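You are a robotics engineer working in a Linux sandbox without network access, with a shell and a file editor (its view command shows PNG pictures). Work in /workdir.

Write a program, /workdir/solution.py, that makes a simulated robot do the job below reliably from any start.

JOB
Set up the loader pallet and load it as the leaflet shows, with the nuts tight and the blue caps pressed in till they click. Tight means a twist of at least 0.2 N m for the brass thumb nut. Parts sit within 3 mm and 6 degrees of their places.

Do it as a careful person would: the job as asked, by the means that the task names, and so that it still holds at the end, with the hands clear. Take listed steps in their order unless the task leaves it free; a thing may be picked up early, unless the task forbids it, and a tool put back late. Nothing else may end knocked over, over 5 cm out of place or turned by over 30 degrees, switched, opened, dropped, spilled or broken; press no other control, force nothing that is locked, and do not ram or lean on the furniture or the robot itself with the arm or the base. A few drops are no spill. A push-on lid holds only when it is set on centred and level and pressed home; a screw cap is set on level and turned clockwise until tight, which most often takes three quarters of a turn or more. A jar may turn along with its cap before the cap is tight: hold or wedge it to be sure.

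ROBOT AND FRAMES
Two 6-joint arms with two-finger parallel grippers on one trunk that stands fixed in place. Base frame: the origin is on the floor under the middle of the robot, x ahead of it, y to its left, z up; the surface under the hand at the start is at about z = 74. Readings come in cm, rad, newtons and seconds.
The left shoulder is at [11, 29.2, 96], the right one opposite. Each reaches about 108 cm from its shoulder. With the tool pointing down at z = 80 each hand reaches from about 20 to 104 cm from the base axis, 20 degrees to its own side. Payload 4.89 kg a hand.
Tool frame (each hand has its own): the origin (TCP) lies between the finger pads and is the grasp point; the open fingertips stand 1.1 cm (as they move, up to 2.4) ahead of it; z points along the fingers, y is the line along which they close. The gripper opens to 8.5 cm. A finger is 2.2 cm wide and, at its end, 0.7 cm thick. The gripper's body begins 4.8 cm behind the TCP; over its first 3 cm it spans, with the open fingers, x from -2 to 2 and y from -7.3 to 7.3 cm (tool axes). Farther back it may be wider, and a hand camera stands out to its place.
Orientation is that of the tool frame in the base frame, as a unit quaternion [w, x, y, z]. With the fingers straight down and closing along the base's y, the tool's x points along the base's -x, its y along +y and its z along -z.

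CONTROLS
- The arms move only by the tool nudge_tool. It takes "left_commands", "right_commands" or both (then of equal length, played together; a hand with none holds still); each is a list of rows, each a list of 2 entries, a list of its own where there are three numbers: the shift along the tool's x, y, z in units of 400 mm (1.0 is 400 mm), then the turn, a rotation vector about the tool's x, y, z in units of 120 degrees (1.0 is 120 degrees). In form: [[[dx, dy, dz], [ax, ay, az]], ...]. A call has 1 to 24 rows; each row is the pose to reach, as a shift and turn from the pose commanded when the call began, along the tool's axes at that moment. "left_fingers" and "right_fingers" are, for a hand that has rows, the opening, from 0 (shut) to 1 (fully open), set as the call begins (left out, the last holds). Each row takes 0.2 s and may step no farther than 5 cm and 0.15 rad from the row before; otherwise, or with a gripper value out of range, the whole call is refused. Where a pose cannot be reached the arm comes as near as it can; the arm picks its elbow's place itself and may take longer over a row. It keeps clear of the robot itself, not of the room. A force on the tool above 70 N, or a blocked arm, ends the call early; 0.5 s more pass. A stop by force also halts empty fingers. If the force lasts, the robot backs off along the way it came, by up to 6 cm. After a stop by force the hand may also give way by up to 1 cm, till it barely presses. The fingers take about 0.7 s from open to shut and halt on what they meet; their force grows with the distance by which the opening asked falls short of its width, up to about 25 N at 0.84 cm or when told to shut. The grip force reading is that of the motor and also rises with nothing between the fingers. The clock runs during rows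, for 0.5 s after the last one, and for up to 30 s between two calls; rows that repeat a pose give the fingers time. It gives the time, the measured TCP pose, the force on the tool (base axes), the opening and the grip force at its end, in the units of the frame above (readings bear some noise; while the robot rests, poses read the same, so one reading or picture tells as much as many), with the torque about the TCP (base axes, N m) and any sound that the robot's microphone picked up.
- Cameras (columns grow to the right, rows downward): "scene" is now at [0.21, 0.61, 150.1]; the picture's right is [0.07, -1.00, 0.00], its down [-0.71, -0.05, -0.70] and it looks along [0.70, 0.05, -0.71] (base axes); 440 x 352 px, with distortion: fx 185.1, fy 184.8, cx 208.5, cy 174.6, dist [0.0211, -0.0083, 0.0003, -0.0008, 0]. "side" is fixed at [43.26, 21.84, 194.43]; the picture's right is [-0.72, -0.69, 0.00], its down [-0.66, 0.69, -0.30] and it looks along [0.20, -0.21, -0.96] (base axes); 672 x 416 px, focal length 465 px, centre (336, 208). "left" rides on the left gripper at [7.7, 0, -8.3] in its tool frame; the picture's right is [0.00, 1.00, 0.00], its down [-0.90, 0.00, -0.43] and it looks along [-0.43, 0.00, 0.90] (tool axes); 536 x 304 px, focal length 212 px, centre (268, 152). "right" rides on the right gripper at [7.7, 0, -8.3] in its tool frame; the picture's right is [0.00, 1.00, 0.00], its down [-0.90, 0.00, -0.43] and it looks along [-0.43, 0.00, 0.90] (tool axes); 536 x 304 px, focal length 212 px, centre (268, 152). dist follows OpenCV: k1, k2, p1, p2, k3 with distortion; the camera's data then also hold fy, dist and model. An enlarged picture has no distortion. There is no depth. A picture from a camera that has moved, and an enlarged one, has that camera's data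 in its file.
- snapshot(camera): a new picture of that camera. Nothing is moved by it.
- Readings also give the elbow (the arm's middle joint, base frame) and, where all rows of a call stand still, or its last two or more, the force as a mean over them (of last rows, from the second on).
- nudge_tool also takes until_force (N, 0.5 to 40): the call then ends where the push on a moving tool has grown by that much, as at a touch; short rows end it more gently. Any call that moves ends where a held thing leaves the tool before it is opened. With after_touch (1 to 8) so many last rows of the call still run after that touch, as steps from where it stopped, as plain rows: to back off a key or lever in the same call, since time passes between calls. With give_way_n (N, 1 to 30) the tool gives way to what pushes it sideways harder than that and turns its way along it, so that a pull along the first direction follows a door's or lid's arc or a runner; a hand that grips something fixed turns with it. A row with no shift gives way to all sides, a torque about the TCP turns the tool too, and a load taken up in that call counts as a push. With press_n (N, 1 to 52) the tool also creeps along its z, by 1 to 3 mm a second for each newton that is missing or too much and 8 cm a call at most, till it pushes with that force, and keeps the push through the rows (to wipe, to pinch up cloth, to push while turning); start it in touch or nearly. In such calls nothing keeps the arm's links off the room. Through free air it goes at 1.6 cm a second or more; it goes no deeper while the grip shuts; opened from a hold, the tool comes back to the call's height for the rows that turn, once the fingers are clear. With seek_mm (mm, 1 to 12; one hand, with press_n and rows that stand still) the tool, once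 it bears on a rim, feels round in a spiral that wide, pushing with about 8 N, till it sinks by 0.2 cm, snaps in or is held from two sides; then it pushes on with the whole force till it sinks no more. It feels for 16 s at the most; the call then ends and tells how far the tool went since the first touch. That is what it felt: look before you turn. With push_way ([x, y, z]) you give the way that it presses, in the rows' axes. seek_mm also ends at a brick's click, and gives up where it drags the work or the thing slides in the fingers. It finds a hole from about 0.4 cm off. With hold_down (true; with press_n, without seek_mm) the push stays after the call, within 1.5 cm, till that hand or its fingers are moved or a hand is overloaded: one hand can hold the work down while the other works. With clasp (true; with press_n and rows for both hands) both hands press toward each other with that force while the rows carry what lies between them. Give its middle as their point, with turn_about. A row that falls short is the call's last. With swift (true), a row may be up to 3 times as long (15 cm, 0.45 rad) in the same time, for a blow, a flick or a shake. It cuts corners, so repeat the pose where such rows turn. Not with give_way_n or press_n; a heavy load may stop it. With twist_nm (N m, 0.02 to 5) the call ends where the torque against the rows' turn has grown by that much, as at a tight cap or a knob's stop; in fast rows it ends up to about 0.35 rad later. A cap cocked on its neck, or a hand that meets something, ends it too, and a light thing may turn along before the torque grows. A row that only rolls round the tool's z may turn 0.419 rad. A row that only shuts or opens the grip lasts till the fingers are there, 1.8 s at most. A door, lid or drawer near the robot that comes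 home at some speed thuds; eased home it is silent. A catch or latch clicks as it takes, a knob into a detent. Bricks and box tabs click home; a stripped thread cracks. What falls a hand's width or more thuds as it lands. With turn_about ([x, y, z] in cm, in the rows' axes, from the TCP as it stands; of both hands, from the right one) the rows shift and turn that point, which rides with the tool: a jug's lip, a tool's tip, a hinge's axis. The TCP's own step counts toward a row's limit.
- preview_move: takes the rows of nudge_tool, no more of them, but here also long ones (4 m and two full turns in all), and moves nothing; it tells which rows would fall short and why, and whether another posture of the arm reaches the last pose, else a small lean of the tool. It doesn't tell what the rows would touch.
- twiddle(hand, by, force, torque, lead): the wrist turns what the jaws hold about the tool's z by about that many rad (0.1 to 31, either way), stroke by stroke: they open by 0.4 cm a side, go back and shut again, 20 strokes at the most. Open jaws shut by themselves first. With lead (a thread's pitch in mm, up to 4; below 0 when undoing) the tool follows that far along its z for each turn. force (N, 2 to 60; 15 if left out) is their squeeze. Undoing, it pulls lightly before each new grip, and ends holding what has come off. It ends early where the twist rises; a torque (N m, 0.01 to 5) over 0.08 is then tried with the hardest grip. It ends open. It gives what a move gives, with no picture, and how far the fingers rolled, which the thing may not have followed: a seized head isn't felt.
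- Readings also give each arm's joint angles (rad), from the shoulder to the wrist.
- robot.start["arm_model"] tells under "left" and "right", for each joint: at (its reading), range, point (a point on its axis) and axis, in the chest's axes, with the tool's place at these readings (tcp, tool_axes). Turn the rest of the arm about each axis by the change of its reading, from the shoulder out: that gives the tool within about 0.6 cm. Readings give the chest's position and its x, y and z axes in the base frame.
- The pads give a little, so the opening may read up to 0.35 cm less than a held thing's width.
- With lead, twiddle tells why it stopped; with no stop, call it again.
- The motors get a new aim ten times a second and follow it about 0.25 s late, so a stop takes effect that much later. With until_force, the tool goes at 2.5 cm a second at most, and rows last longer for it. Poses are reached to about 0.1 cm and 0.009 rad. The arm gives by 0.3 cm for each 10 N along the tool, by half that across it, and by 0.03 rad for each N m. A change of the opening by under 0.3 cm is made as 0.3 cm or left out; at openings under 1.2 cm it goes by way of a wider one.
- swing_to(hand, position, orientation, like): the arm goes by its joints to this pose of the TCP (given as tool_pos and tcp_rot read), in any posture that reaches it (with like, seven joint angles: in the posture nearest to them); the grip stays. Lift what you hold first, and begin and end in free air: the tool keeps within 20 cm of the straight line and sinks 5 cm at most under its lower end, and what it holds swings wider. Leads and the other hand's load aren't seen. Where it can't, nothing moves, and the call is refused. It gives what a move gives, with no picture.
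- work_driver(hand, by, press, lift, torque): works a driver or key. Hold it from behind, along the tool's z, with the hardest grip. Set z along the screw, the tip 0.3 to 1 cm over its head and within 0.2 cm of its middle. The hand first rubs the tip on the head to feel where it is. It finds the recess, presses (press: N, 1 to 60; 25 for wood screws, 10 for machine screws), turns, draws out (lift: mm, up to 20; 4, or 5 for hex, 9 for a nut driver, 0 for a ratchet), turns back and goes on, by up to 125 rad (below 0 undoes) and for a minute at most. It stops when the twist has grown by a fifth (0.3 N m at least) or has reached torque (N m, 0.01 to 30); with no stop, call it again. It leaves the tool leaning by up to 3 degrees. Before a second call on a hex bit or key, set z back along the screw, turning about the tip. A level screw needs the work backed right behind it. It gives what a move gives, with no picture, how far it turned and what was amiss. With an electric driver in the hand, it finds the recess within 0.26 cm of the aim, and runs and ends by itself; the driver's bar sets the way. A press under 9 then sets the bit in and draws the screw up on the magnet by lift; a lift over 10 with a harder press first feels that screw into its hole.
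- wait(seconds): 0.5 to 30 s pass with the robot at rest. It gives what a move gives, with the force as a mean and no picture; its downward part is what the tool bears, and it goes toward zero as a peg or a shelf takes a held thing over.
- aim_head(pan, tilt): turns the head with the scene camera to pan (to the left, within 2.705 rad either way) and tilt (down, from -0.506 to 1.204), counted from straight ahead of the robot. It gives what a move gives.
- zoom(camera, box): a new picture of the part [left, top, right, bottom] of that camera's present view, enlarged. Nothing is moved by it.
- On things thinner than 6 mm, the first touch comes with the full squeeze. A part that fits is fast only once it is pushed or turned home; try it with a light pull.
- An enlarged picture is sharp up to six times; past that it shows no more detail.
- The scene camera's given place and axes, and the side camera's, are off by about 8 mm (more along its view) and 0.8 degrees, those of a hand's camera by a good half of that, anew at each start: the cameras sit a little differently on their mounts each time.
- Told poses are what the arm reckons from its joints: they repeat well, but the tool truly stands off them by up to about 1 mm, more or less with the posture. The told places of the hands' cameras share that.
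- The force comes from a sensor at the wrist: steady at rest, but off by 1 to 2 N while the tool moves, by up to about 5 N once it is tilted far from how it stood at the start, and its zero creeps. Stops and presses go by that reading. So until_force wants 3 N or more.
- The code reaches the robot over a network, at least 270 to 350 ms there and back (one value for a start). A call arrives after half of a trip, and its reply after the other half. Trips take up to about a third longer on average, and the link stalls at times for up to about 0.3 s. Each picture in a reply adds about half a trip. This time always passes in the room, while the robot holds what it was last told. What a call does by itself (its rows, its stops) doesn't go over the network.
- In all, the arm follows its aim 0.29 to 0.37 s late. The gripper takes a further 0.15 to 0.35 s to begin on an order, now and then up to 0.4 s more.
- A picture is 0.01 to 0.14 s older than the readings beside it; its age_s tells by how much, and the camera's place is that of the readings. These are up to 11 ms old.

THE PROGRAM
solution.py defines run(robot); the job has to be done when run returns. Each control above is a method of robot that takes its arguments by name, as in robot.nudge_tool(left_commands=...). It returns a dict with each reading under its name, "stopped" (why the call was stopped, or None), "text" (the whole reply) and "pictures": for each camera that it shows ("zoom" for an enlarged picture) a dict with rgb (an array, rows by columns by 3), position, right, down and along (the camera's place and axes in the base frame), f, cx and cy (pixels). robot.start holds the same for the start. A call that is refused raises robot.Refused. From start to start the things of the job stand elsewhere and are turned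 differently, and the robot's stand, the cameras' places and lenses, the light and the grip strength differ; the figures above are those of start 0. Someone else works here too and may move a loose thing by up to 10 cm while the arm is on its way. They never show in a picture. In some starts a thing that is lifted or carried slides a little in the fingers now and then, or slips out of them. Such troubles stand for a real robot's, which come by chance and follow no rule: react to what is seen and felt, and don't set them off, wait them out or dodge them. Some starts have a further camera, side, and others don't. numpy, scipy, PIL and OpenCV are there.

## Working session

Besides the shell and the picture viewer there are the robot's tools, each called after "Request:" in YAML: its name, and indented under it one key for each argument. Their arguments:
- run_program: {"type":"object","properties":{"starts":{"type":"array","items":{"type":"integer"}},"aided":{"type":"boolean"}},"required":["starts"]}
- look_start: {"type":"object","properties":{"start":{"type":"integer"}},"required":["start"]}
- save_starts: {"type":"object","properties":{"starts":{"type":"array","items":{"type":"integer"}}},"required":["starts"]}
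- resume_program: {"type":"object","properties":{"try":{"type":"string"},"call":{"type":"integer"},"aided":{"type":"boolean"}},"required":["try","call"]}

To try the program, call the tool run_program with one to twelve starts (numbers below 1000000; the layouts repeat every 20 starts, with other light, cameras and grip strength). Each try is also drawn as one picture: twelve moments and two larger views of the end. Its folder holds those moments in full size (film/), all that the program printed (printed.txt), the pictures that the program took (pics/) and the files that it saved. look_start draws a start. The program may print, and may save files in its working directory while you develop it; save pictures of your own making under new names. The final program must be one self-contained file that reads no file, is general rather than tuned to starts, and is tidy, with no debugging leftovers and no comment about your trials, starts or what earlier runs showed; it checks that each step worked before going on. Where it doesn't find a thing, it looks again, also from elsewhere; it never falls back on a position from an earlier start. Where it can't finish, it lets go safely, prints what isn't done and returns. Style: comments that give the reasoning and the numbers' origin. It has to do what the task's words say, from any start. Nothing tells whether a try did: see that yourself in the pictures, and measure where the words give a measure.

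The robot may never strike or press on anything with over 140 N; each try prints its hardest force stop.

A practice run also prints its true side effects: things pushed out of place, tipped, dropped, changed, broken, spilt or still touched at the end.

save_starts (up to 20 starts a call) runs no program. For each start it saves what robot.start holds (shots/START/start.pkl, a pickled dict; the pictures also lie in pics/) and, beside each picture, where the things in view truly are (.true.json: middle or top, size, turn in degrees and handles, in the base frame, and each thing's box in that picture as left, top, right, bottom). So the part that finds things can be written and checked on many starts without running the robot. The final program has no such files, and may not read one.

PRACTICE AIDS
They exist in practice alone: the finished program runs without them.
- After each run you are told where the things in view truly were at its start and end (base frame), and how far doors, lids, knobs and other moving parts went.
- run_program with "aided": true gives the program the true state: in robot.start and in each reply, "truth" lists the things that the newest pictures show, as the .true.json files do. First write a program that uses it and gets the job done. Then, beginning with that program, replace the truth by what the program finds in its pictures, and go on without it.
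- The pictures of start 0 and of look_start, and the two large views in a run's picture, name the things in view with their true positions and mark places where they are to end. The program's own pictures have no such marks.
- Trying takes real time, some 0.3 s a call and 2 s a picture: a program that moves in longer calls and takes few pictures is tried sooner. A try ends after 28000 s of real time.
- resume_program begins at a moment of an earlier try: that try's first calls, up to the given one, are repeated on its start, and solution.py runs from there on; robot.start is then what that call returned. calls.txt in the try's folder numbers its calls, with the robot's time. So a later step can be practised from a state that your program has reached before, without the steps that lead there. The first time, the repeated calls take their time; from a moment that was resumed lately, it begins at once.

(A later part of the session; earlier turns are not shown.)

```bash
cd /workdir; cat src/c_motion.py src/d_scene.py
```

```text
# -------------------------------------------------------------------- arms

ROLL_LIMIT = 2.9      # the last joint ends at 3.05
ROW_SHIFT, ROW_TURN, ROW_ROLL, ROWS = 4.4, 0.14, 0.4, 24   # just inside what nudge_tool takes
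WOBBLE = 0.05         # how far the tool comes to rest from the commanded pose
ACROSS = 33.0         # how far a hand may work on the other's side, where that one waits
SHUT = 0.15           # an opening under this holds nothing: the thinnest grip is 0.4
ROOMY = 3.0           # more clearance than this counts for nothing


def box_clearance(poses, boxes, points, under):
    """For each pose, the gap between the boxes and those points that are not well under them."""
    gaps, inverses = np.full(len(poses), ROOMY), invert(poses)
    for box in boxes:
        corners = apply(poses, corners_of([box]))
        lowest = corners[..., 2].min(1) - under
        low, high = corners.min((0, 1)) - ROOMY, corners.max((0, 1)) + ROOMY
        low[2] = lowest.min()
        near = points[np.all((points > low) & (points < high), 1)]
        if len(near):
            distances = box_distance(apply(inverses, near), [box])
            gaps = np.minimum(gaps, np.where(near[:, 2] > lowest[:, None], distances, ROOMY).min(1))
        gaps[lowest < TABLE_Z] = -1
    return gaps


def straight(start, goal, shift=ROW_SHIFT, turn=ROW_TURN):
    """Rows from one pose to another, without the first."""
    change = np.r_[goal[:3, 3] - start[:3, 3], turn_of(goal @ invert(start))]
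    count = int(max(length(change[:3]) / shift, length(change[3:]) / turn)) + 1
    return varied(start, np.outer(np.arange(1, count + 1) / count, change))


class Arm:
    """One arm: its reach, its moves and its camera."""

    def __init__(self, robot, name):
        self.robot, self.name, self.side = robot, name, 1 if name == 'left' else -1
        self.mount = CAMERA_MOUNT
        self.held, self.hold = None, None   # the thing in the fingers and its pose in the tool frame
        self.heard = ''
        self.read(robot.start)
        self.aim, self.doubt = self.pose, WOBBLE

        model, chest = robot.start['arm_model'][name], np.array(robot.start['chest position'])
        points, axes, tcp = np.array(model['point']), np.array(model['axis']), np.array(model['tcp'])
        self.shoulder = points[0] + chest
        self.upper, self.fore = (length(np.cross(points[a] - points[b], axes[1])) for a, b in ((3, 1), (4, 3)))
        self.offset = (points[5] - points[0]) @ axes[1]
        self.link, self.hand = np.abs(axes[5:] @ (tcp - points[5]))

    def read(self, reply):
        w, x, y, z = reply[self.name + '_tcp_rot']
        self.pose = frame(reply[self.name + '_tool_pos'], Rotation.from_quat([x, y, z, w]).as_rotvec())
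        self.opening = min(reply[self.name + '_width'], FULL_OPENING)
        self.force = np.array(reply[self.name + '_force'])
        self.twist = reply[self.name + '_moment'][2]
        self.heard += str(reply.get('heard', ''))
        return reply

    @property
    def load(self):
        """The held thing where it is now."""
        return Thing(self.held.kind, self.pose @ self.hold)

    def release(self):
        """Counts the held thing as held no more, and gives it."""
        thing, thing.pose, self.held = self.held, self.load.pose, None
        return thing

    def posture(self, poses):
        """For tool poses: the reach to spare, the last joint's angle, the arm's heading and points on the wrist."""
        along = poses[..., :3, 2]
        wrist = poses[..., :3, 3] - self.hand * along
        out = wrist - self.shoulder
        radius = np.maximum(length(out[..., :2]), abs(self.offset) + 1)
        heading = np.arctan2(out[..., 1], out[..., 0]) - np.arcsin(self.offset / radius)
        across = spin(heading)[..., :3, 1]
        link = unit(np.cross(along, across))
        knee = wrist - self.link * link
        forearm_end = knee - self.offset * across
        # 0.4 cm short of straight keeps the elbow bent by 0.2 rad.
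        spare = self.upper + self.fore - 0.4 - length(forearm_end - self.shoulder)
        roll = np.arctan2((np.cross(link, poses[..., :3, 0]) * along).sum(-1), -(link * poses[..., :3, 0]).sum(-1))
        return spare, roll, heading, np.stack([wrist, knee, forearm_end], -2)

    def reaches(self, poses):
        spare, roll, _, _ = self.posture(poses)
        return (spare > 0) & (np.abs(roll) < ROLL_LIMIT) & (self.side * poses[..., 1, 3] > -ACROSS)

    def drawn_in(self, poses):
        """The poses, moved toward the shoulder where they lie out of reach."""
        poses = poses.copy()
        for _ in range(3):
            spare, _, heading, _ = self.posture(poses)
            poses[..., :3, 3] += np.minimum(spare - 0.05, 0)[..., None] * spin(heading)[..., :3, 0]
        return poses

    def clearance(self, poses, opening, points, under=0.12):
        """For each pose, the gap between the points and the gripper or the wrist."""
        boxes = hand_boxes(opening)
        gaps = np.minimum(box_clearance(poses, boxes[:6], points, under),
                          box_clearance(poses, boxes[6:], points, max(under, 1.0)) - 0.3)   # the body is known roughly
        joints = self.posture(poses)[3]
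        tall = points[points[:, 2] > joints[..., 2].min() - 10]
        if len(tall):
            gaps = np.minimum(gaps, cKDTree(tall).query(joints)[0].min(-1) - 7)   # the housings' radius
        return np.minimum(gaps, joints[..., 2].min(-1) - 7 - TABLE_Z - 2)    # low clutter isn't mapped

    def sweep(self, start, goal):
        """Rows between two poses that turn the way round which the last joint allows."""
        yaws, leans = [], []
        for pose in (start, goal):
            axis = np.cross(UP, -pose[:3, 2])
            leans.append(unit(axis) * np.arccos(np.clip(-pose[2, 2], -1, 1)))
            _, roll, heading, _ = self.posture(pose)
            yaws.append(heading + roll + wrap(yaw_of(frame(turn=-leans[-1]) @ pose @ DOWN) - heading - roll))
        turn = np.hypot(yaws[1] - yaws[0], 1.2 * length(leans[1] - leans[0]))
        count = int(max(length(goal[:3, 3] - start[:3, 3]) / ROW_SHIFT, turn / ROW_TURN)) + 1
        position, yaw, tilt = (np.linspace(*ends, count + 1)[1:] for ends in ((start[:3, 3], goal[:3, 3]), yaws, leans))
        return frame(position, tilt) @ spin(yaw) @ DOWN

    def send(self, poses, opening=None, **options):
        """One call of nudge_tool.  Rows count from the commanded pose, so that is kept track of."""
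        steps = invert(self.aim) @ np.array(poses)
        rows = np.stack([steps[:, :3, 3] / 40, turn_of(steps) / np.radians(120)], 1).tolist()
        if opening is not None:
            options[self.name + '_fingers'] = float(np.clip(opening / FULL_OPENING, 0, 1))
        reply = self.read(self.robot.nudge_tool(**{self.name + '_commands': rows}, **options))
        self.aim = poses[-1]
        if reply['stopped'] or 'press_n' in options:
            self.aim, self.doubt = self.pose, 2 * WOBBLE
        if self.held and self.opening < SHUT:
            raise Lost(self.release(), 'has left the fingers')
        return reply

    def follow(self, poses, opening=None):
        """Moves through free air along the poses; tells whether the tool got to the last one."""
        rows = []
        for start, goal in zip([self.aim, *poses], poses):
            rows.extend(straight(start, goal, 4.8, 0.147))
        way = length(np.diff([row[:3, 3] for row in [self.aim, *rows]], axis=0)).sum()
        for part in np.array_split(rows, (len(rows) - 1) // ROWS + 1):
            reply = self.send(part, opening)
            if reply['stopped']:
                raise Trouble(f'the {self.name} arm was stopped: {reply["stopped"]}')
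        # The commanded pose is not told.  Its estimate drifts with the way gone, as
        # orientations read to 0.002 rad only, and each reading pulls it back.
        error = np.r_[self.pose[:3, 3] - self.aim[:3, 3], turn_of(self.pose @ invert(self.aim))]
        arrived = length(error[:3]) < 0.4
        self.doubt = np.hypot(self.doubt, 0.001 * way + 0.01) if arrived else 1.0
        gain = self.doubt ** 2 / (self.doubt ** 2 + WOBBLE ** 2)
        self.aim, self.doubt = varied(self.aim, gain * error), self.doubt * np.sqrt(1 - gain)
        return arrived

    def glide(self, goal, opening=None, shift=ROW_SHIFT):
        for _ in range(3):
            if self.follow(straight(self.aim, goal, shift), opening):
                return
        raise Trouble(f'the {self.name} arm does not get to its pose')

    def feel(self, goal, force, step):
        """Goes straight up or down to the goal, or to a touch; tells whether it touched.

        A stop comes 0.3 s late, so short rows make it gentle.
        """
        height = self.aim[2, 3] - goal[2, 3]
        count = int(np.clip(abs(height) / step + 1, 1, ROWS))
        rows = raised(goal, np.linspace(height, 0, count + 1)[1:])
        return bool(self.send(self.drawn_in(rows), until_force=force)['stopped'])

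    def press(self, force, rows=5, **options):
        """Presses straight down, however the tool leans."""
        return self.send([self.aim] * rows, press_n=force, push_way=(-self.aim[2, :3]).tolist(), **options)

    def rise(self, height):
        self.follow(straight(self.aim, self.drawn_in(raised(self.aim, height)), 1.2))

    def grip(self, opening):
        """Sets the fingers; a row that stands still lasts till they are there."""
        return self.send([self.aim] * 2, opening)

    def view(self, points=None, zoom=1.0):
        """A picture from the hand's camera, enlarged by zoom or till the points just fit in."""
        picture = self.robot.start['pictures'][self.name]
        size = np.array(picture['rgb'].shape[1::-1])
        if points is not None:
            inside = apply(invert(self.pose @ self.mount), np.reshape(points, (-1, 3)))
            pixels = size / 2 + picture['f'] * inside[:, :2] / np.maximum(inside[:, 2:], 1)
            zoom = min(zoom, *(size / (np.ptp(pixels, axis=0) + 30)))
        if zoom < 1.1:
            return View(self.robot.snapshot(camera=self.name)['pictures'][self.name], self)
        half = size / zoom / 2
        middle = np.clip((pixels.min(0) + pixels.max(0)) / 2, half, size - half)
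        box = np.round(np.r_[middle - half, middle + half]).astype(int).tolist()
        return View(self.robot.zoom(camera=self.name, box=box)['pictures']['zoom'], self)
# ------------------------------------------------------------------- scene

WORK_AREA = (-63, 63, -29, 37)          # the table top within reach, in the pallet's frame
REST_HIGH = 1.4                         # the wooden rests that the plates come on
UNSEEN, BARE, WOOD, OTHER = range(4)    # what a spot of the table looks like


class Thing:
    def __init__(self, kind, pose, placed=False, quality=0.0):
        self.kind, self.shape, self.pose, self.placed = kind, SHAPES[kind], pose, placed
        self.quality = quality    # of the view that gave the pose
        self.failures = 0         # tries to put it down since it was picked up
        self.shifted = False      # whether it has been set aside

    @property
    def points(self):
        return apply(self.pose, self.shape.skin)

    @property
    def middle(self):
        return spot(self.pose, self.shape.middle)

    def mask(self, view, margin=0.0):
        """The part of the picture that the thing takes up, widened by margin (cm)."""
        margin *= view.detail(self.middle)
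        if self.kind != 'plate':
            return view.mask([self.points], margin)
        loops = [view.project(apply(self.pose, at_height(loop, PLATE_THICK))) for loop in PLATE_BODY.loops[:4]]
        return view.painted(loops, margin)

    def collides(self, other):
        """Whether the two would have to share room."""
        if length(self.middle - other.middle) > self.shape.radius + other.shape.radius + 4:
            return False
        small, large = sorted((self, other), key=lambda thing: thing.shape.radius)
        if small.kind == large.kind:
            return length(small.middle - large.middle) < (2.5 if small.kind == 'plate' else 1.6 * small.shape.radius)
        inside = apply(invert(large.pose), small.points)
        if large.kind == 'plate':
            return large.shape.contains(inside).mean() > 0.2
        return np.mean((length(inside[:, :2]) < large.shape.radius) & (inside[:, 2] > large.shape.low[2] - 0.1)) > 0.4


def is_fallen(thing):
    return thing.kind != 'plate' and tilt_of(thing.pose) > 0.45


def obstruction(points, target, eyes):
    """For each eye, how far its line of sight to the target falls short of 1.5 cm from the points."""
    lines = target + np.linspace(0.15, 1, 15)[:, None] * (eyes[:, None] - target)
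    return np.maximum(1.5 - cKDTree(points).query(lines)[0].min(1), 0)


def tints(colours):
    """Warmth (red over blue) and greenness, as logarithms: the same at any exposure."""
    r, g, b = np.moveaxis(np.log(colours + 6.0), -1, 0)
    return np.stack([r - b, g - (r + b) / 2], -1)


def find_pallet(view):
    """The dark plate with the ring on its right, anywhere that both arms can work; or None."""
    ground, z = Ground((25, -60), (125, 60), 0.4), TABLE_Z + PALLET_THICK
    slab = SHAPES['pallet'].solids[0]
    field = ground.field(view, z, 0.5, np.ones(view.image.shape[:2], np.float32))
    scores, yaws = ground.match_turning(field, slab.rim, slab.rim_directions, span(0.72, 0.04) - np.pi / 2)
    for cell in ground.peaks(scores, 0.45, 2):
        pose = frame((*ground.points[cell], z), yaws[cell] * UP)
        inner, outer = (np.median(sample(view.image, view.project(apply(pose, at_height(slab.rim * k, 0)))))
                        for k in (0.7, 1.25))
        if inner < 0.7 * outer:    # the leaflet has much the same outline, but is white
            return refine([view], SHAPES['pallet'], pose, [1, 1, FIXED, FIXED, FIXED, 0.05], 0.8)
    return None


def locate(kind, views, guess, half, step, turn):
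    """The leaflet or the bin, by its silhouette, within half (cm) and turn (rad) of a guess."""
    def silhouette(view):
        if kind == 'leaflet':   # without its printed lines
            return view.repainted(ndimage.grey_closing(view.image.min(2), 7))
        tint = tints(view.image) - np.median(tints(view.image), (0, 1))
        return view.repainted(200.0 * ndimage.binary_closing(np.all(tint > (0.6, 0.1), -1), iterations=3))

    shape, poses = SHAPES[kind], shifts(guess, half, step, span(turn, step / 20))
    shares = [view.score(shape, guess)[1] for view in views]
    views = [(silhouette(view), share) for view, share in zip(views, shares) if share > 0.1]
    if not views:
        return guess
    best = poses[sum(share * view.ratings(shape, poses, step) for view, share in views).argmax()]
    return refine([view for view, _ in views], shape, best, [1, 1, FIXED, FIXED, FIXED, 0.05], step)


def find_furniture(view, pallet):
    """The leaflet stands behind the pallet, and the yellow bin to the left of that."""
    return [Thing(kind, locate(kind, [view], pallet @ frame((x, y, -PALLET_THICK)), 20, 1.0, 0.25), True)
            for kind, x, y in (('leaflet', 0, 22), ('bin', -45, 28))]


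def calibrate(arm, views, guess):
    """Finds how the arm's camera sits, and the pallet with it, from views all round the pallet.

    The camera's error turns with the hand while the pallet stays, which tells them apart.
    Gives the pallet's pose and how well the views agree with it.
    """
    shape = SHAPES['pallet']

    def ratings(view, poses):
        return view.ratings(SHAPES['outline'], poses, 0.3) + view.ratings(SHAPES['fittings'], poses, 0.3)

    def relatives(x):
        return [invert(view.tool @ varied(CAMERA_MOUNT, x[:6])) @ varied(pallet, x[6:]) for view in views]

    # The view that shows most of the pallet fixes its yaw.
    arm.mount = CAMERA_MOUNT
    widest = max(views, key=lambda view: view.score(SHAPES['outline'], guess)[1])
    tried = np.concatenate([shifts(raised(guess, z), 4.2, 0.3, span(0.09, 0.015)) for z in (-0.8, 0, 0.8)])
    pallet = refine([widest], shape, tried[ratings(widest, tried).argmax()], [1, 1, 1, FIXED, FIXED, 0.03], 0.5)
    pallet[2, 3] = guess[2, 3]

    # The errors are wider than the edges are apart, so a coarse vote comes next: each view rates
    # the shifts of the pallet, and a shift of the camera is such a shift, turned with the hand.
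    half, step = np.array([3.6, 3.6, 2.4]), np.array([0.3, 0.3, 0.4])
    axes = [span(*pair) for pair in zip(half, step)]
    choices = lattice(*[span(1.5, 0.25)] * 2, span(2, 0.4), *[span(2.1, 0.3)] * 2)
    votes = -0.05 * (choices[:, :3] ** 2).sum(1)
    for view in views:
        rated = ratings(view, frame(lattice(*axes)) @ pallet).reshape([len(axis) for axis in axes])
        apparent = at_height(choices[:, 3:], 0) - choices[:, :3] @ view.tool[:3, :3].T
        votes += ndimage.map_coordinates(rated, ((apparent + half) / step).T, order=1)
    x = np.insert(choices[votes.argmax()], [3, 3, 3, 5, 5, 5, 5], 0)
    for reach in (0.6, 0.3, 0.3, 0.15):
        x = fit(views, shape, relatives, [0.6, 0.6, 0.8, 0.01, 0.01, 0.01, 3, 3, 0.1, FIXED, FIXED, 0.05], reach, x)
    arm.mount, pallet = varied(CAMERA_MOUNT, x[:6]), varied(pallet, x[6:])
    return pallet, np.mean([view.score(shape, pallet)[0] for view in views])


class Bench:
    """What is known to stand on the table."""

    def __init__(self, pallet, furniture):
        self.pallet, self.furniture, self.things = Thing('pallet', pallet, True), furniture, []
        corners = apply(pallet, at_height(rectangle(*WORK_AREA), 0))[:, :2]
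        self.ground = Ground(corners.min(0), corners.max(0), 0.4)
        self.surface = np.full(self.ground.points.shape[:2], UNSEEN)

    @property
    def furniture_points(self):
        return np.vstack([thing.points for thing in self.furniture])

    def at(self, x, y, z):
        return spot(self.pallet.pose, (x, y, z))

    def over_pallet(self, points, margin=0.0):
        inside = (points[..., :2] - self.pallet.pose[:2, 3]) @ self.pallet.pose[:2, :2]
        return np.all((inside > self.pallet.shape.low[:2] - margin) & (inside < self.pallet.shape.high[:2] + margin), -1)

    def level(self, points, margin=0.0):
        """The height that a part stands on at these places."""
        return TABLE_Z + PALLET_THICK * self.over_pallet(points, margin)

    def loose(self, kind=None):
        return [thing for thing in self.things if not thing.placed and kind in (None, thing.kind)]

    def lacks(self, kind):
        return sum(thing.kind == kind for thing in self.things) < COUNTS[kind]

    def stands_plainly(self, thing):
        """Whether a part stands upright on the table or the pallet."""
        return tilt_of(thing.pose) < 0.05 and abs(thing.pose[2, 3] - self.level(thing.middle)) < 0.3

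    def obstacles(self, without=()):
        things = [thing for thing in [self.pallet, *self.furniture, *self.things] if thing not in without]
        wood = self.ground.at(TABLE_Z + REST_HIGH)[self.surface == WOOD]
        return np.vstack([wood] + [thing.points for thing in things])

    def ceiling(self):
        """A height that clears every part, also a hub or blank that has not been seen yet."""
        return max([TABLE_Z + 7.3] + [thing.points[:, 2].max() for thing in self.things]) + 1.7
```

```bash
cd /workdir; cat src/e_finding.py src/g_rig.py
```

```text
# ----------------------------------------------------------- finding parts

# The circles (height, radius) by which an upright round part is first noticed.
CIRCLES = {'hub': [(3.4, 3.3), (7.25, 1.6), (7.25, 1.05)],
           'cap': [(1.5, 1.48), (2.9, 0.69)],
           'nut': [(1.5, 1.36), (1.5, 0.46)],
           'spacer': [(1.5, 1.0), (1.5, 0.47)]}
# Bounds on warmth, greenness and brightness, as logarithms against the table's.
# Brass that glares is nearly white, so there the size has to decide.
COLOURS = {'hub': [(-0.2, 0.35), (-0.1, 0.1), (-0.25, 9)],
           'blank': [(-0.1, 0.4), (-0.1, 0.1), (-9, -0.25)],
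           'cap': [(-9, -0.35), (-9, 9), (-9, 9)],
           'nut': [(0.0, 9), (-0.01, 9), (-9, 9)],
           'spacer': [(-0.2, 0.32), (-0.08, 0.08), (-0.5, 9)],
           'marker': [(0.55, 9), (0.1, 9), (-9, 9)],
           'plate': [(-0.2, 0.5), (-0.1, 0.1), (-0.3, 9)]}
# The least agreement of a part's edges; chance matches stay some 0.1 below.
SURE = {'hub': 0.5, 'blank': 0.5, 'cap': 0.45, 'nut': 0.65, 'spacer': 0.58, 'marker': 0.45, 'plate': 0.68}
IDENTIFIED = 0.42    # the same in a close look, where a right fit gives 0.5 to 0.85
LEVEL = [0.5, 0.5, FIXED, FIXED, FIXED, 0.15]    # spreads of a part that stands upright
FREE = [0.7, 0.7, 0.7, 0.12, 0.12, 0.12]         # and of one that may lie anyhow


def settle(views, kind, pose, reach=0.4):
    """Fits a part that stands on the table or the pallet.  The plates may lie askew."""
    return refine(views, SHAPES[kind], pose, FREE if kind == 'plate' else LEVEL, reach)


def crossing(eyes, points):
    """Where the lines from the eyes through the points meet; near those points if they hardly cross."""
    rays = unit(points - eyes)
    weights = 1.005 * np.eye(3) - rays[:, :, None] * rays[:, None]
    return np.linalg.solve(weights.sum(0), np.einsum('vij,vj->i', weights, points))


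def identify(views, kind, point):
    """How a part lies whose middle is near the point, and how well the views agree with that."""
    shape, eyes, guesses = SHAPES[kind], np.array([view.eye for view in views]), []
    step = 0.11 * shape.size
    for attitude, yaws in attitudes(kind):
        turns = []
        for turn in spin(yaws) @ attitude:
            # The height is not known yet, so each view places the part by itself.
            poses, scores = zip(*(view.search(shape, shifts(frame(point) @ turn, 1.7, step), step) for view in views))
            turns.append((sum(scores), frame(crossing(eyes, spot(np.array(poses), shape.middle))) @ turn))
        guesses.append(max(turns, key=lambda guess: guess[0]))
    guesses.sort(key=lambda guess: -guess[0])
    fits = [refine(views, shape, pose, FREE, 2.5 * step) for _, pose in guesses[:13]]
    # Seen edge on, all of a part's circles would match one straight line, so they count once.
    scores = np.array([[view.score(shape, pose, 0.15)[0] for view in views] for pose in fits])
    best = scores.mean(1).argmax()
    return fits[best], scores[best].min()


def bedded(kind, pose, level):
    """The pose, set square and on the level where it is about so."""
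    shape, excess = SHAPES[kind], wrap(4 * tilt_of(pose)) / 4    # over a whole number of right angles
    if abs(excess) < 0.13:
        pose = varied(pose, np.r_[0, 0, 0, excess * unit(np.cross(pose[:3, 2], UP))], shape.middle)
    gap = apply(pose, shape.skin)[:, 2].min() - level
    return raised(pose, -gap) if abs(gap) < 0.45 else pose


class Survey:
    """One hand-camera view, laid out on the table, and what it tells about the bench."""

    STEEPEST = 0.85   # beyond this slant the parts hide one another too much

    def __init__(self, view, bench):
        self.view, self.bench = view, bench
        blocking = [apply(view.tool, corners_of([box])) for box in view.fingers]
        blocking += [thing.points for thing in bench.furniture]
        self.usable = ~view.mask(blocking, view.focal / 50)
        if view.arm.held:
            self.usable &= ~view.arm.load.mask(view, 0.4)
        self.pixel = (view.eye[2] - TABLE_Z) / view.focal
        cells = bench.ground.at(TABLE_Z)
        self.cells = view.within(self.usable, cells) & (view.slant(cells) < self.STEEPEST)
        bare = cells[self.cells & ~bench.over_pallet(cells, 2) & view.within(self.uncovered(), cells)]
        # Each picture has its own exposure and cast, so colours count against the table's.
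        self.table = np.median(sample(view.image, view.project(bare)), 0) if len(bare) > 60 else None

    def uncovered(self, without=(), margin=0.0, kinds=SHAPES):
        """The usable part of the picture that no known thing takes up."""
        things = [thing for thing in self.bench.things if thing not in without and thing.kind in kinds]
        fittings = [apply(self.bench.pallet.pose @ solid.pose, solid.skin()) for solid in PALLET_FITTINGS]
        return self.usable & ~np.any([self.view.mask(fittings, 0)] + [t.mask(self.view, margin) for t in things], 0)

    def ground(self, step):
        seen = self.bench.ground.points[self.cells]
        return Ground(seen.min(0) - 2, seen.max(0) + 2, step)

    def contrast(self, colours):
        """Warmth, greenness and brightness against the table's."""
        brightness = np.log((colours.mean(-1, keepdims=True) + 6) / (self.table.mean() + 6))
        return np.concatenate([tints(colours) - tints(self.table), brightness], -1)

    def has_colour(self, kind, colours):
        low, high = np.transpose(COLOURS[kind])
        return np.all((colours > low) & (colours < high), -1)

    def looks_like(self, kind, pose):
        shape = SHAPES[kind]
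        points = apply(pose, shape.skin[shape.skin[:, 2] > 0.45 * np.percentile(shape.skin[:, 2], 80)])
        colours = sample(self.view.image, self.view.project(points[self.view.within(self.usable, points)]))
        return len(colours) > 5 and self.has_colour(kind, np.median(self.contrast(colours), 0))

    def plates(self):
        ground, z = self.ground(0.3), TABLE_Z + REST_HIGH
        field = ground.field(self.view, z + PLATE_THICK, 0.4, self.usable)
        scores, yaws = ground.match_turning(field, PLATE_BODY.rim, PLATE_BODY.rim_directions, np.arange(0, np.pi, 0.06))
        for cell in ground.peaks(scores, 0.33, 5)[:3]:
            flat = frame((*ground.points[cell], z), yaws[cell] * UP)
            tilts = [flat @ frame(turn=(0, tilt, 0)) for tilt in (0, -0.13, 0.13)]
            fits = [settle([self.view], 'plate', pose, 1.3) for pose in tilts]
            yield 'plate', max(fits, key=lambda pose: self.view.score(SHAPES['plate'], pose))

    def round_parts(self):
        ground = self.ground(float(np.clip(self.pixel, 0.08, 0.15)))
        level = self.bench.level(ground.points)
        fields = {z: ground.field(self.view, level + z, 0.1, self.usable) for z in (1.5, 2.9, 3.4, 7.25)}
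        for kind, circles in CIRCLES.items():
            each = np.array([ground.match(fields[z], ring_of(r, 48), ring_of(1, 48)) for z, r in circles])
            for cell in ground.peaks(each.mean(0) * (each.min(0) > 0.25), 0.55, 1.0)[:12]:
                pose = frame((*ground.points[cell], level[cell]))
                yield 'blank' if kind == 'hub' and self.looks_like('blank', pose) else kind, pose

    def markers(self):
        """The marker shows no full circle, so it is sought round each yellow patch."""
        ground, shape = self.ground(0.3), SHAPES['marker']
        yellow = self.has_colour('marker', self.contrast(ground.picture(self.view, TABLE_Z + 3)[0]))
        yellow &= self.view.within(self.uncovered(margin=0.2, kinds=['nut']), ground.at(TABLE_Z + 3))
        labels, count = ndimage.label(yellow)
        for points in (ground.points[labels == n + 1] for n in range(count)):
            if 3 < len(points) * ground.step ** 2 < 45:
                middle = points.mean(0)
                pose = frame((*middle, self.bench.level(middle)))
                tries = [self.view.search(shape, shifts(pose @ spin(yaw), 1.2, 0.2), 0.25) for yaw in np.arange(0, np.pi, 0.2)]
                yield 'marker', max(tries, key=lambda found: found[1])[0]

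    def strays(self, kind):
        """Points where an unknown patch of a part's colour and size lies, each with how much of the part it makes."""
        if self.table is None or kind == 'plate':
            return []
        shape, ground = SHAPES[kind], self.ground(0.12)
        points = ground.at(0) + (self.bench.level(ground.points) + 0.8 * shape.radius)[..., None] * UP
        colours = self.contrast(ground.picture(self.view, points[..., 2])[0])
        warmth, green, brightness = np.moveaxis(colours, -1, 0)
        table = (np.abs(warmth) < 0.13) & (brightness > -0.6) & (brightness < 0.17)
        pallet = self.bench.over_pallet(points, 1.5) & (np.abs(warmth) < 0.09) & (brightness < 0)
        wood = (warmth > 0.35) & (green < 0.12)
        # On the plates and the pallet's lettering only a coloured part shows.
        lettering = self.view.mask([apply(self.bench.pallet.pose, at_height(strip, 0)) for strip in LETTERING], 1)
        bright = ~self.view.within(self.uncovered(margin=0.2, kinds=['plate']) & ~lettering, points)
        bright &= (kind in ('spacer', 'hub')) | ((green < 0.1) & (warmth > -0.35))
        unknown = self.view.within(self.uncovered(margin=0.2, kinds=COUNTS.keys() - {'plate'}), points)
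        unknown &= ~(table | pallet | wood | bright)
        # Opening by 0.6 cm takes off the known things' fringes.
        labels, count = ndimage.label(ndimage.binary_opening(unknown, np.ones((5, 5))))
        border = ndimage.binary_dilation(~self.view.within(self.usable, points), iterations=2)
        found = []
        for patch in (labels == n + 1 for n in range(count)):
            extent = 2 * length(points[patch] - points[patch].mean(0)).max()
            share = patch.sum() * ground.step ** 2 / (2 * shape.size) ** 2
            fits = share > 0.1 and extent < 3.5 * shape.size and not border[patch].any()
            if fits and self.has_colour(kind, np.median(colours[patch], 0)):
                found.append((points[patch].mean(0), share))
        return found

    def quality(self, thing, share):
        return self.view.detail(thing.middle) * np.cos(self.view.slant(thing.middle)) ** 2 * share ** 2

    def in_plain_sight(self, thing, without=()):
        """Whether most of the thing lies in the picture, with nothing known in front of it."""
        taller = thing.points[:, 2].max() - 0.3
        lower = [other for other in self.bench.things if other.points[:, 2].max() < taller]
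        clear = self.view.within(self.uncovered([thing, *without, *lower]), thing.points)
        return clear.mean() > 0.7 and self.view.slant(thing.middle) < self.STEEPEST

    def enter(self, kind, pose):
        """Checks a candidate and enters it on the bench; gives the thing that it is, or None."""
        view, things = self.view, self.bench.things
        thing = Thing(kind, pose)
        rivals = [other for other in things if other.collides(thing)]
        used_up = sum(other.placed and other.kind == kind for other in things) == COUNTS[kind]
        if used_up or any(other.placed for other in rivals) or not self.looks_like(kind, pose):
            return None
        if kind != 'plate' and not self.in_plain_sight(thing, [other for other in rivals if other.shape.radius < 1.5 * thing.shape.radius]):
            return None
        thing.pose = settle([view], kind, pose)
        score, share = view.score(thing.shape, thing.pose)
        thing.quality = self.quality(thing, share)
        if score < SURE[kind] or share < 0.6:
            return None
        for other in rivals:
            better = score > view.score(other.shape, other.pose)[0] + 0.1
            if other.kind == kind:
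                moved = better and cKDTree(other.points).query(thing.points)[0].max() > 0.8
                # Only a close look tells how a fallen part lies; this one may not undo that.
                if (moved or thing.quality > other.quality) and (kind == 'plate' or self.bench.stands_plainly(other)):
                    other.pose, other.quality = thing.pose, thing.quality
                return other
            if not better:
                return None
        things[:] = [other for other in things if other not in rivals] + [thing]
        return thing

    def update(self):
        """Brings the bench up to date."""
        if self.table is None:
            return
        seen = [self.enter(*found) for finder in (self.plates, self.round_parts, self.markers) for found in finder()]
        for thing in self.bench.loose():
            if thing not in seen and self.in_plain_sight(thing):
                pose = settle([self.view], thing.kind, thing.pose)
                least = 0.25 if is_fallen(thing) else 0.7 * SURE[thing.kind]
                if self.view.score(thing.shape, pose)[0] < least or not self.looks_like(thing.kind, pose):
                    self.bench.things.remove(thing)
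        self.map_surface()

    def map_surface(self):
        ground, z = self.bench.ground, TABLE_Z + REST_HIGH / 2
        warmth, green, brightness = np.moveaxis(self.contrast(ground.picture(self.view, z)[0]), -1, 0)
        # Shadows are soft and keep the table's tint; a part's edge is a step.
        step = ndimage.morphological_gradient(brightness, 3)
        bare = (np.abs(warmth) < 0.13) & (np.abs(brightness) < 0.6) & (step < 0.2)
        wood = (warmth > 0.35) & (ndimage.maximum_filter(green, 3) < 0.12)    # the fringe of a yellow part is brown
        cells = ndimage.binary_erosion(self.view.within(self.uncovered(margin=0.2), ground.at(z)), np.ones((3, 3)))
        cells &= (self.view.slant(ground.at(z)) < 0.65) & ~self.bench.over_pallet(ground.points, 0.8)
        self.bench.surface[cells] = np.select([bare, wood], [BARE, WOOD], OTHER)[cells]
# ----------------------------------------------- getting about and looking

class Rig:
    """Both arms over the bench.  One works at a time, while the other waits at its side."""

    def __init__(self, robot):
        self.robot = robot
        self.arms = [Arm(robot, 'left'), Arm(robot, 'right')]
        self.bench = None

    def parking(self, arm):
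        return frame((42, 56 * arm.side, 108)) @ DOWN

    def is_parked(self, arm):
        return length(arm.aim[:3, 3] - self.parking(arm)[:3, 3]) < 1

    def park(self, arm):
        if not self.is_parked(arm):
            self.travel(arm, self.parking(arm))

    def aloft(self, arm, poses, opening, extra=0.0):
        """The poses, raised till the hand and its load clear all parts."""
        points = np.vstack([corners_of(hand_boxes(opening))] + ([apply(arm.hold, arm.held.shape.skin)] if arm.held else []))
        lowest = apply(poses, points)[..., 2].min(-1)
        return arm.drawn_in(raised(poses, np.maximum(0, self.bench.ceiling() + extra - lowest)))

    def travel(self, arm, goal, opening=None):
        """Up, across and down to a pose; round the front of the leaflet and the bin if need be."""
        for other in self.arms:
            if other is not arm and length(goal[:3, 3] - self.parking(arm)[:3, 3]) > 1:
                self.park(other)
        width, furniture = max(arm.opening, opening or 0), self.bench.furniture_points

        def gaps(poses):
            gap = arm.clearance(poses, width, furniture, 1.5)
            if arm.held:
                box = [(arm.held.shape.low, arm.held.shape.high)]
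                gap = np.minimum(gap, box_clearance(poses @ arm.hold, box, furniture, 1.5))
            return gap

        ends = [self.aloft(arm, pose, width) for pose in (arm.aim, goal)]
        wanted = min(2.0, gaps(np.array(ends)).min() - 0.1)
        front = -self.bench.pallet.pose[:3, 1]
        detours = lattice([0, 8, 18], [0, 8, 18], [0, 8, 20])
        best, best_gap = None, -np.inf
        for out, back, extra in sorted(detours, key=lambda d: d[0] + d[1] + 2 * d[2]):
            vias = [self.aloft(arm, frame(away * front) @ end, width, extra) for away, end in zip((out, back), ends)]
            across = np.concatenate([straight(ends[0], vias[0])[:None if out + extra else 0], arm.sweep(*vias),
                                     straight(vias[1], ends[1])[:None if back + extra else 0]])
            across = self.aloft(arm, across, width)
            gap = gaps(across).min() if np.all(np.abs(arm.posture(across)[1]) < ROLL_LIMIT + 0.1) else -9
            if gap > best_gap:
                best, best_gap = across, gap
            if gap >= wanted:
                break
        if best_gap < min(wanted, 0.3):
            raise Trouble(f'no free way for the {arm.name} arm')
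        # The arm lags 0.3 s, so each corner is held for a row lest it be cut.
        rise = [*straight(arm.aim, ends[0], 3.5), ends[0]] if ends[0][2, 3] > arm.aim[2, 3] + 0.2 else []
        fall = [ends[1], *straight(ends[1], goal, 3.0)] if ends[1][2, 3] > goal[2, 3] + 0.2 else []
        if not arm.follow(np.array([*rise, *best, *fall]), opening):
            arm.glide(goal)

    def viewpoint(self, arm, target, distance, roll=None, slant=0.0, obstacles=None):
        """A pose from which the arm's camera sees the target, if given past the obstacles; or None.

        The target lies 0.24 rad above the line of sight, amid the part of the
        picture that the fingers leave free.
        """
        yaws, tilts = lattice(span(np.pi, np.pi / 12)[1:], np.radians([-22, -11, 0, 11, 22, 34])).T
        poses = spin(yaws) @ lean(tilts)
        sight = (poses @ CAMERA_MOUNT)[:, :3, :3] @ unit(np.array([0, -0.24, 1]))
        poses[:, :3, 3] = target - distance * sight - spot(poses, CAMERA_MOUNT[:3, 3])
        # Where the fingers would be among the parts, the camera stands farther back.
        back = np.maximum(self.bench.ceiling() + 2.5 - poses[:, 2, 3], 0) / np.maximum(-sight[:, 2], 0.1)
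        poses[:, :3, 3] -= back[:, None] * sight
        poses = poses[arm.reaches(poses) & (back < 8)]
        if len(poses):
            poses = poses[arm.clearance(poses, FULL_OPENING, self.bench.furniture_points, 2.0) > 2.4]
        if not len(poses):
            return None
        spare, rolls, _, _ = arm.posture(poses)
        eyes = (poses @ CAMERA_MOUNT)[:, :3, 3]
        turning = 0.1 * np.abs(rolls - arm.posture(arm.aim)[1]) if roll is None else np.abs(rolls - roll)
        costs = np.abs(np.arccos(unit(eyes - target)[:, 2]) - slant) + turning
        costs += 0.1 * np.maximum(2 - spare, 0) + 0.05 * length(eyes - target)
        if obstacles is not None:
            costs += obstruction(obstacles, target, eyes)
        return poses[costs.argmin()]

    def face(self, target, distance, arms=None, **viewing):
        """Brings a hand's camera over the target; gives that arm, or None.

        The arm that is at work comes first unless the target is well on the other's side.
        """
        for arm in arms or sorted(self.arms, key=lambda arm: 20 * self.is_parked(arm) - arm.side * target[1]):
            pose = self.viewpoint(arm, target, distance, **viewing)
            if pose is not None:
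                self.travel(arm, pose, FULL_OPENING)
                return arm
        return None

    def find_bench(self):
        """Clears the head camera's view, and finds the pallet and the furniture in it."""
        for arm in self.arms:
            # The hands start above everything on the table.
            high = raised(arm.aim, max(0, 108 - arm.aim[2, 3]))
            arm.follow(np.concatenate([straight(arm.aim, high), arm.sweep(high, self.parking(arm))]), FULL_OPENING)
        width, height = self.robot.start['pictures']['scene']['rgb'].shape[1::-1]
        for pan, tilt, zoom in ((0, 0.76, 1.6), (0.2, 0.85, 1.3), (-0.2, 0.7, 1.3)):
            self.robot.aim_head(pan=pan, tilt=tilt)
            box = np.outer([1 - 1 / zoom, 1 + 1 / zoom], [width / 2, height / 2]).ravel().astype(int).tolist()
            view = View(self.robot.zoom(camera='scene', box=box)['pictures']['zoom'])
            pallet = find_pallet(view)
            if pallet is not None:
                self.bench = Bench(pallet, find_furniture(view, pallet))
                return
        raise Trouble('the pallet is not to be seen')

    def calibration_views(self, arm, shift):
        """Views from all round the pallet's end.  Each arm takes the far one, which it can circle more freely."""
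        end = self.bench.at(-arm.side * STUD_X + 1, 0, 2)
        views = []
        for roll, slant in ((0, 0.5), (1.2, 0.0), (2.6, 0.4), (-1.0, 0.2), (-2.4, 0.0)):
            if self.face(end, 23 + 8 * shift, [arm], roll=roll + shift, slant=slant):
                views += [arm.view(end, 2)] + ([arm.view()] if abs(roll) > 2 or not roll else [])
        middle = self.bench.at(arm.side * 3, 0, 2)
        if self.face(middle, 26 + 8 * shift, [arm]):
            views += [arm.view(middle, 1.3)]
        return views

    def calibrate(self, arm):
        """Calibrates a hand's camera; gives the pallet's pose and the views."""
        for shift in (0, 0.5, -0.3):
            views = self.calibration_views(arm, shift)
            pallet, score = calibrate(arm, views, self.bench.pallet.pose)
            if score > 0.58:    # a right fit gives 0.66 or more
                return pallet, views
        raise Trouble(f'the {arm.name} camera does not show the pallet clearly')

    def look(self, target, distance, arms=None, **viewing):
        """Surveys the table round a point in a wide picture, and in an enlarged one for the small parts."""
        arm, surveys = self.face(target, distance, arms, **viewing), []
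        for zoom in (1, 2) if arm else ():
            surveys.append(Survey(arm.view(target, zoom), self.bench))
            surveys[-1].update()
        return surveys

    def examine(self, kind, point):
        """Looks closely from two sides; if a loose part of this kind lies there, it is entered as it lies."""
        views, box = [], point + (SHAPES[kind].size + 1.7) * lattice(*[(-1, 1)] * 3) * [1, 1, 0.3]
        for roll in (-1.3, 1.3):
            arm = self.face(point, 21, roll=roll, slant=0.4, obstacles=self.bench.obstacles())
            if not arm:
                return False
            views.append(arm.view(box, 4))
        pose, score = identify(views, kind, point)
        thing = Thing(kind, bedded(kind, pose, self.bench.level(point)), quality=np.inf)
        sunk = np.max(self.bench.level(thing.points, -0.6) - thing.points[:, 2]) > 0.7
        rivals = [other for other in self.bench.things if other.collides(thing)]
        if score < IDENTIFIED or sunk or any(other.placed or other.kind != kind for other in rivals):
            return False
        self.bench.things[:] = [other for other in self.bench.things if other not in rivals] + [thing]
        return True

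    def seek(self, kind, targets, fallen=True, **viewing):
        """Looks round one point after another for a part that is not known yet; also for a fallen one if told."""
        examined = []
        for target in targets:
            known = self.bench.loose(kind)
            surveys = self.look(target, 30, **viewing)
            new = [thing for thing in self.bench.loose(kind) if thing not in known]
            for thing in new if kind != 'plate' else ():    # from above, a part on its head looks much the same
                self.bench.things.remove(thing)
                if not self.examine(kind, thing.middle):
                    self.bench.things.append(thing)
            if new or not self.bench.lacks(kind):
                return
            strays = [stray for survey in surveys if fallen for stray in survey.strays(kind)]
            for point, _ in sorted(strays, key=lambda stray: -stray[1])[:4]:
                if all(length(point - other) > 2 for other in examined):
                    if self.examine(kind, point):
                        return
                    examined.append(point)

    def check_leaflet(self):
        """Finds the leaflet anew, from over both ends of its lower edge: a falling part may have shoved it."""
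        leaflet, views = self.bench.furniture[0], []
        for x in (-12, 12):
            arm = self.face(spot(leaflet.pose, (x, -2, 0)), 40, slant=0.4)
            views += [arm.view()] if arm else []
        leaflet.pose = locate(leaflet.kind, views, leaflet.pose, 5, 0.5, 0.2)

    def survey_spots(self, arm, shift=0.0):
        """Points that cover an arm's half of the table; an enlarged picture takes in 45 by 26 cm."""
        spots = np.array([(0, 12), (23, 12), (46, 12), (46, -12), (23, -12)]) + (shift, 0.5 * shift)
        return [self.bench.at(*(-arm.side * point), 0) for point in spots]

    def prepare(self):
        """Finds the bench, calibrates both hand cameras on the pallet and maps the parts."""
        self.find_bench()
        for arm in self.arms:
            pallet, views = self.calibrate(arm)
            if arm is self.arms[0]:
                # The head camera is a centimetre or two off, for the furniture as for the pallet.
                shift = frame(pallet[:3, 3] - self.bench.pallet.pose[:3, 3])
                wide = [view for view in views if view.focal < 1.1 * min(other.focal for other in views)]
                for thing in self.bench.furniture:
                    thing.pose = locate(thing.kind, wide, shift @ thing.pose, 3.5, 0.5, 0.1)
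                self.bench = Bench(pallet, self.bench.furniture)
            for target in self.survey_spots(arm):
                self.look(target, 36, [arm] + [other for other in self.arms if other is not arm])
```

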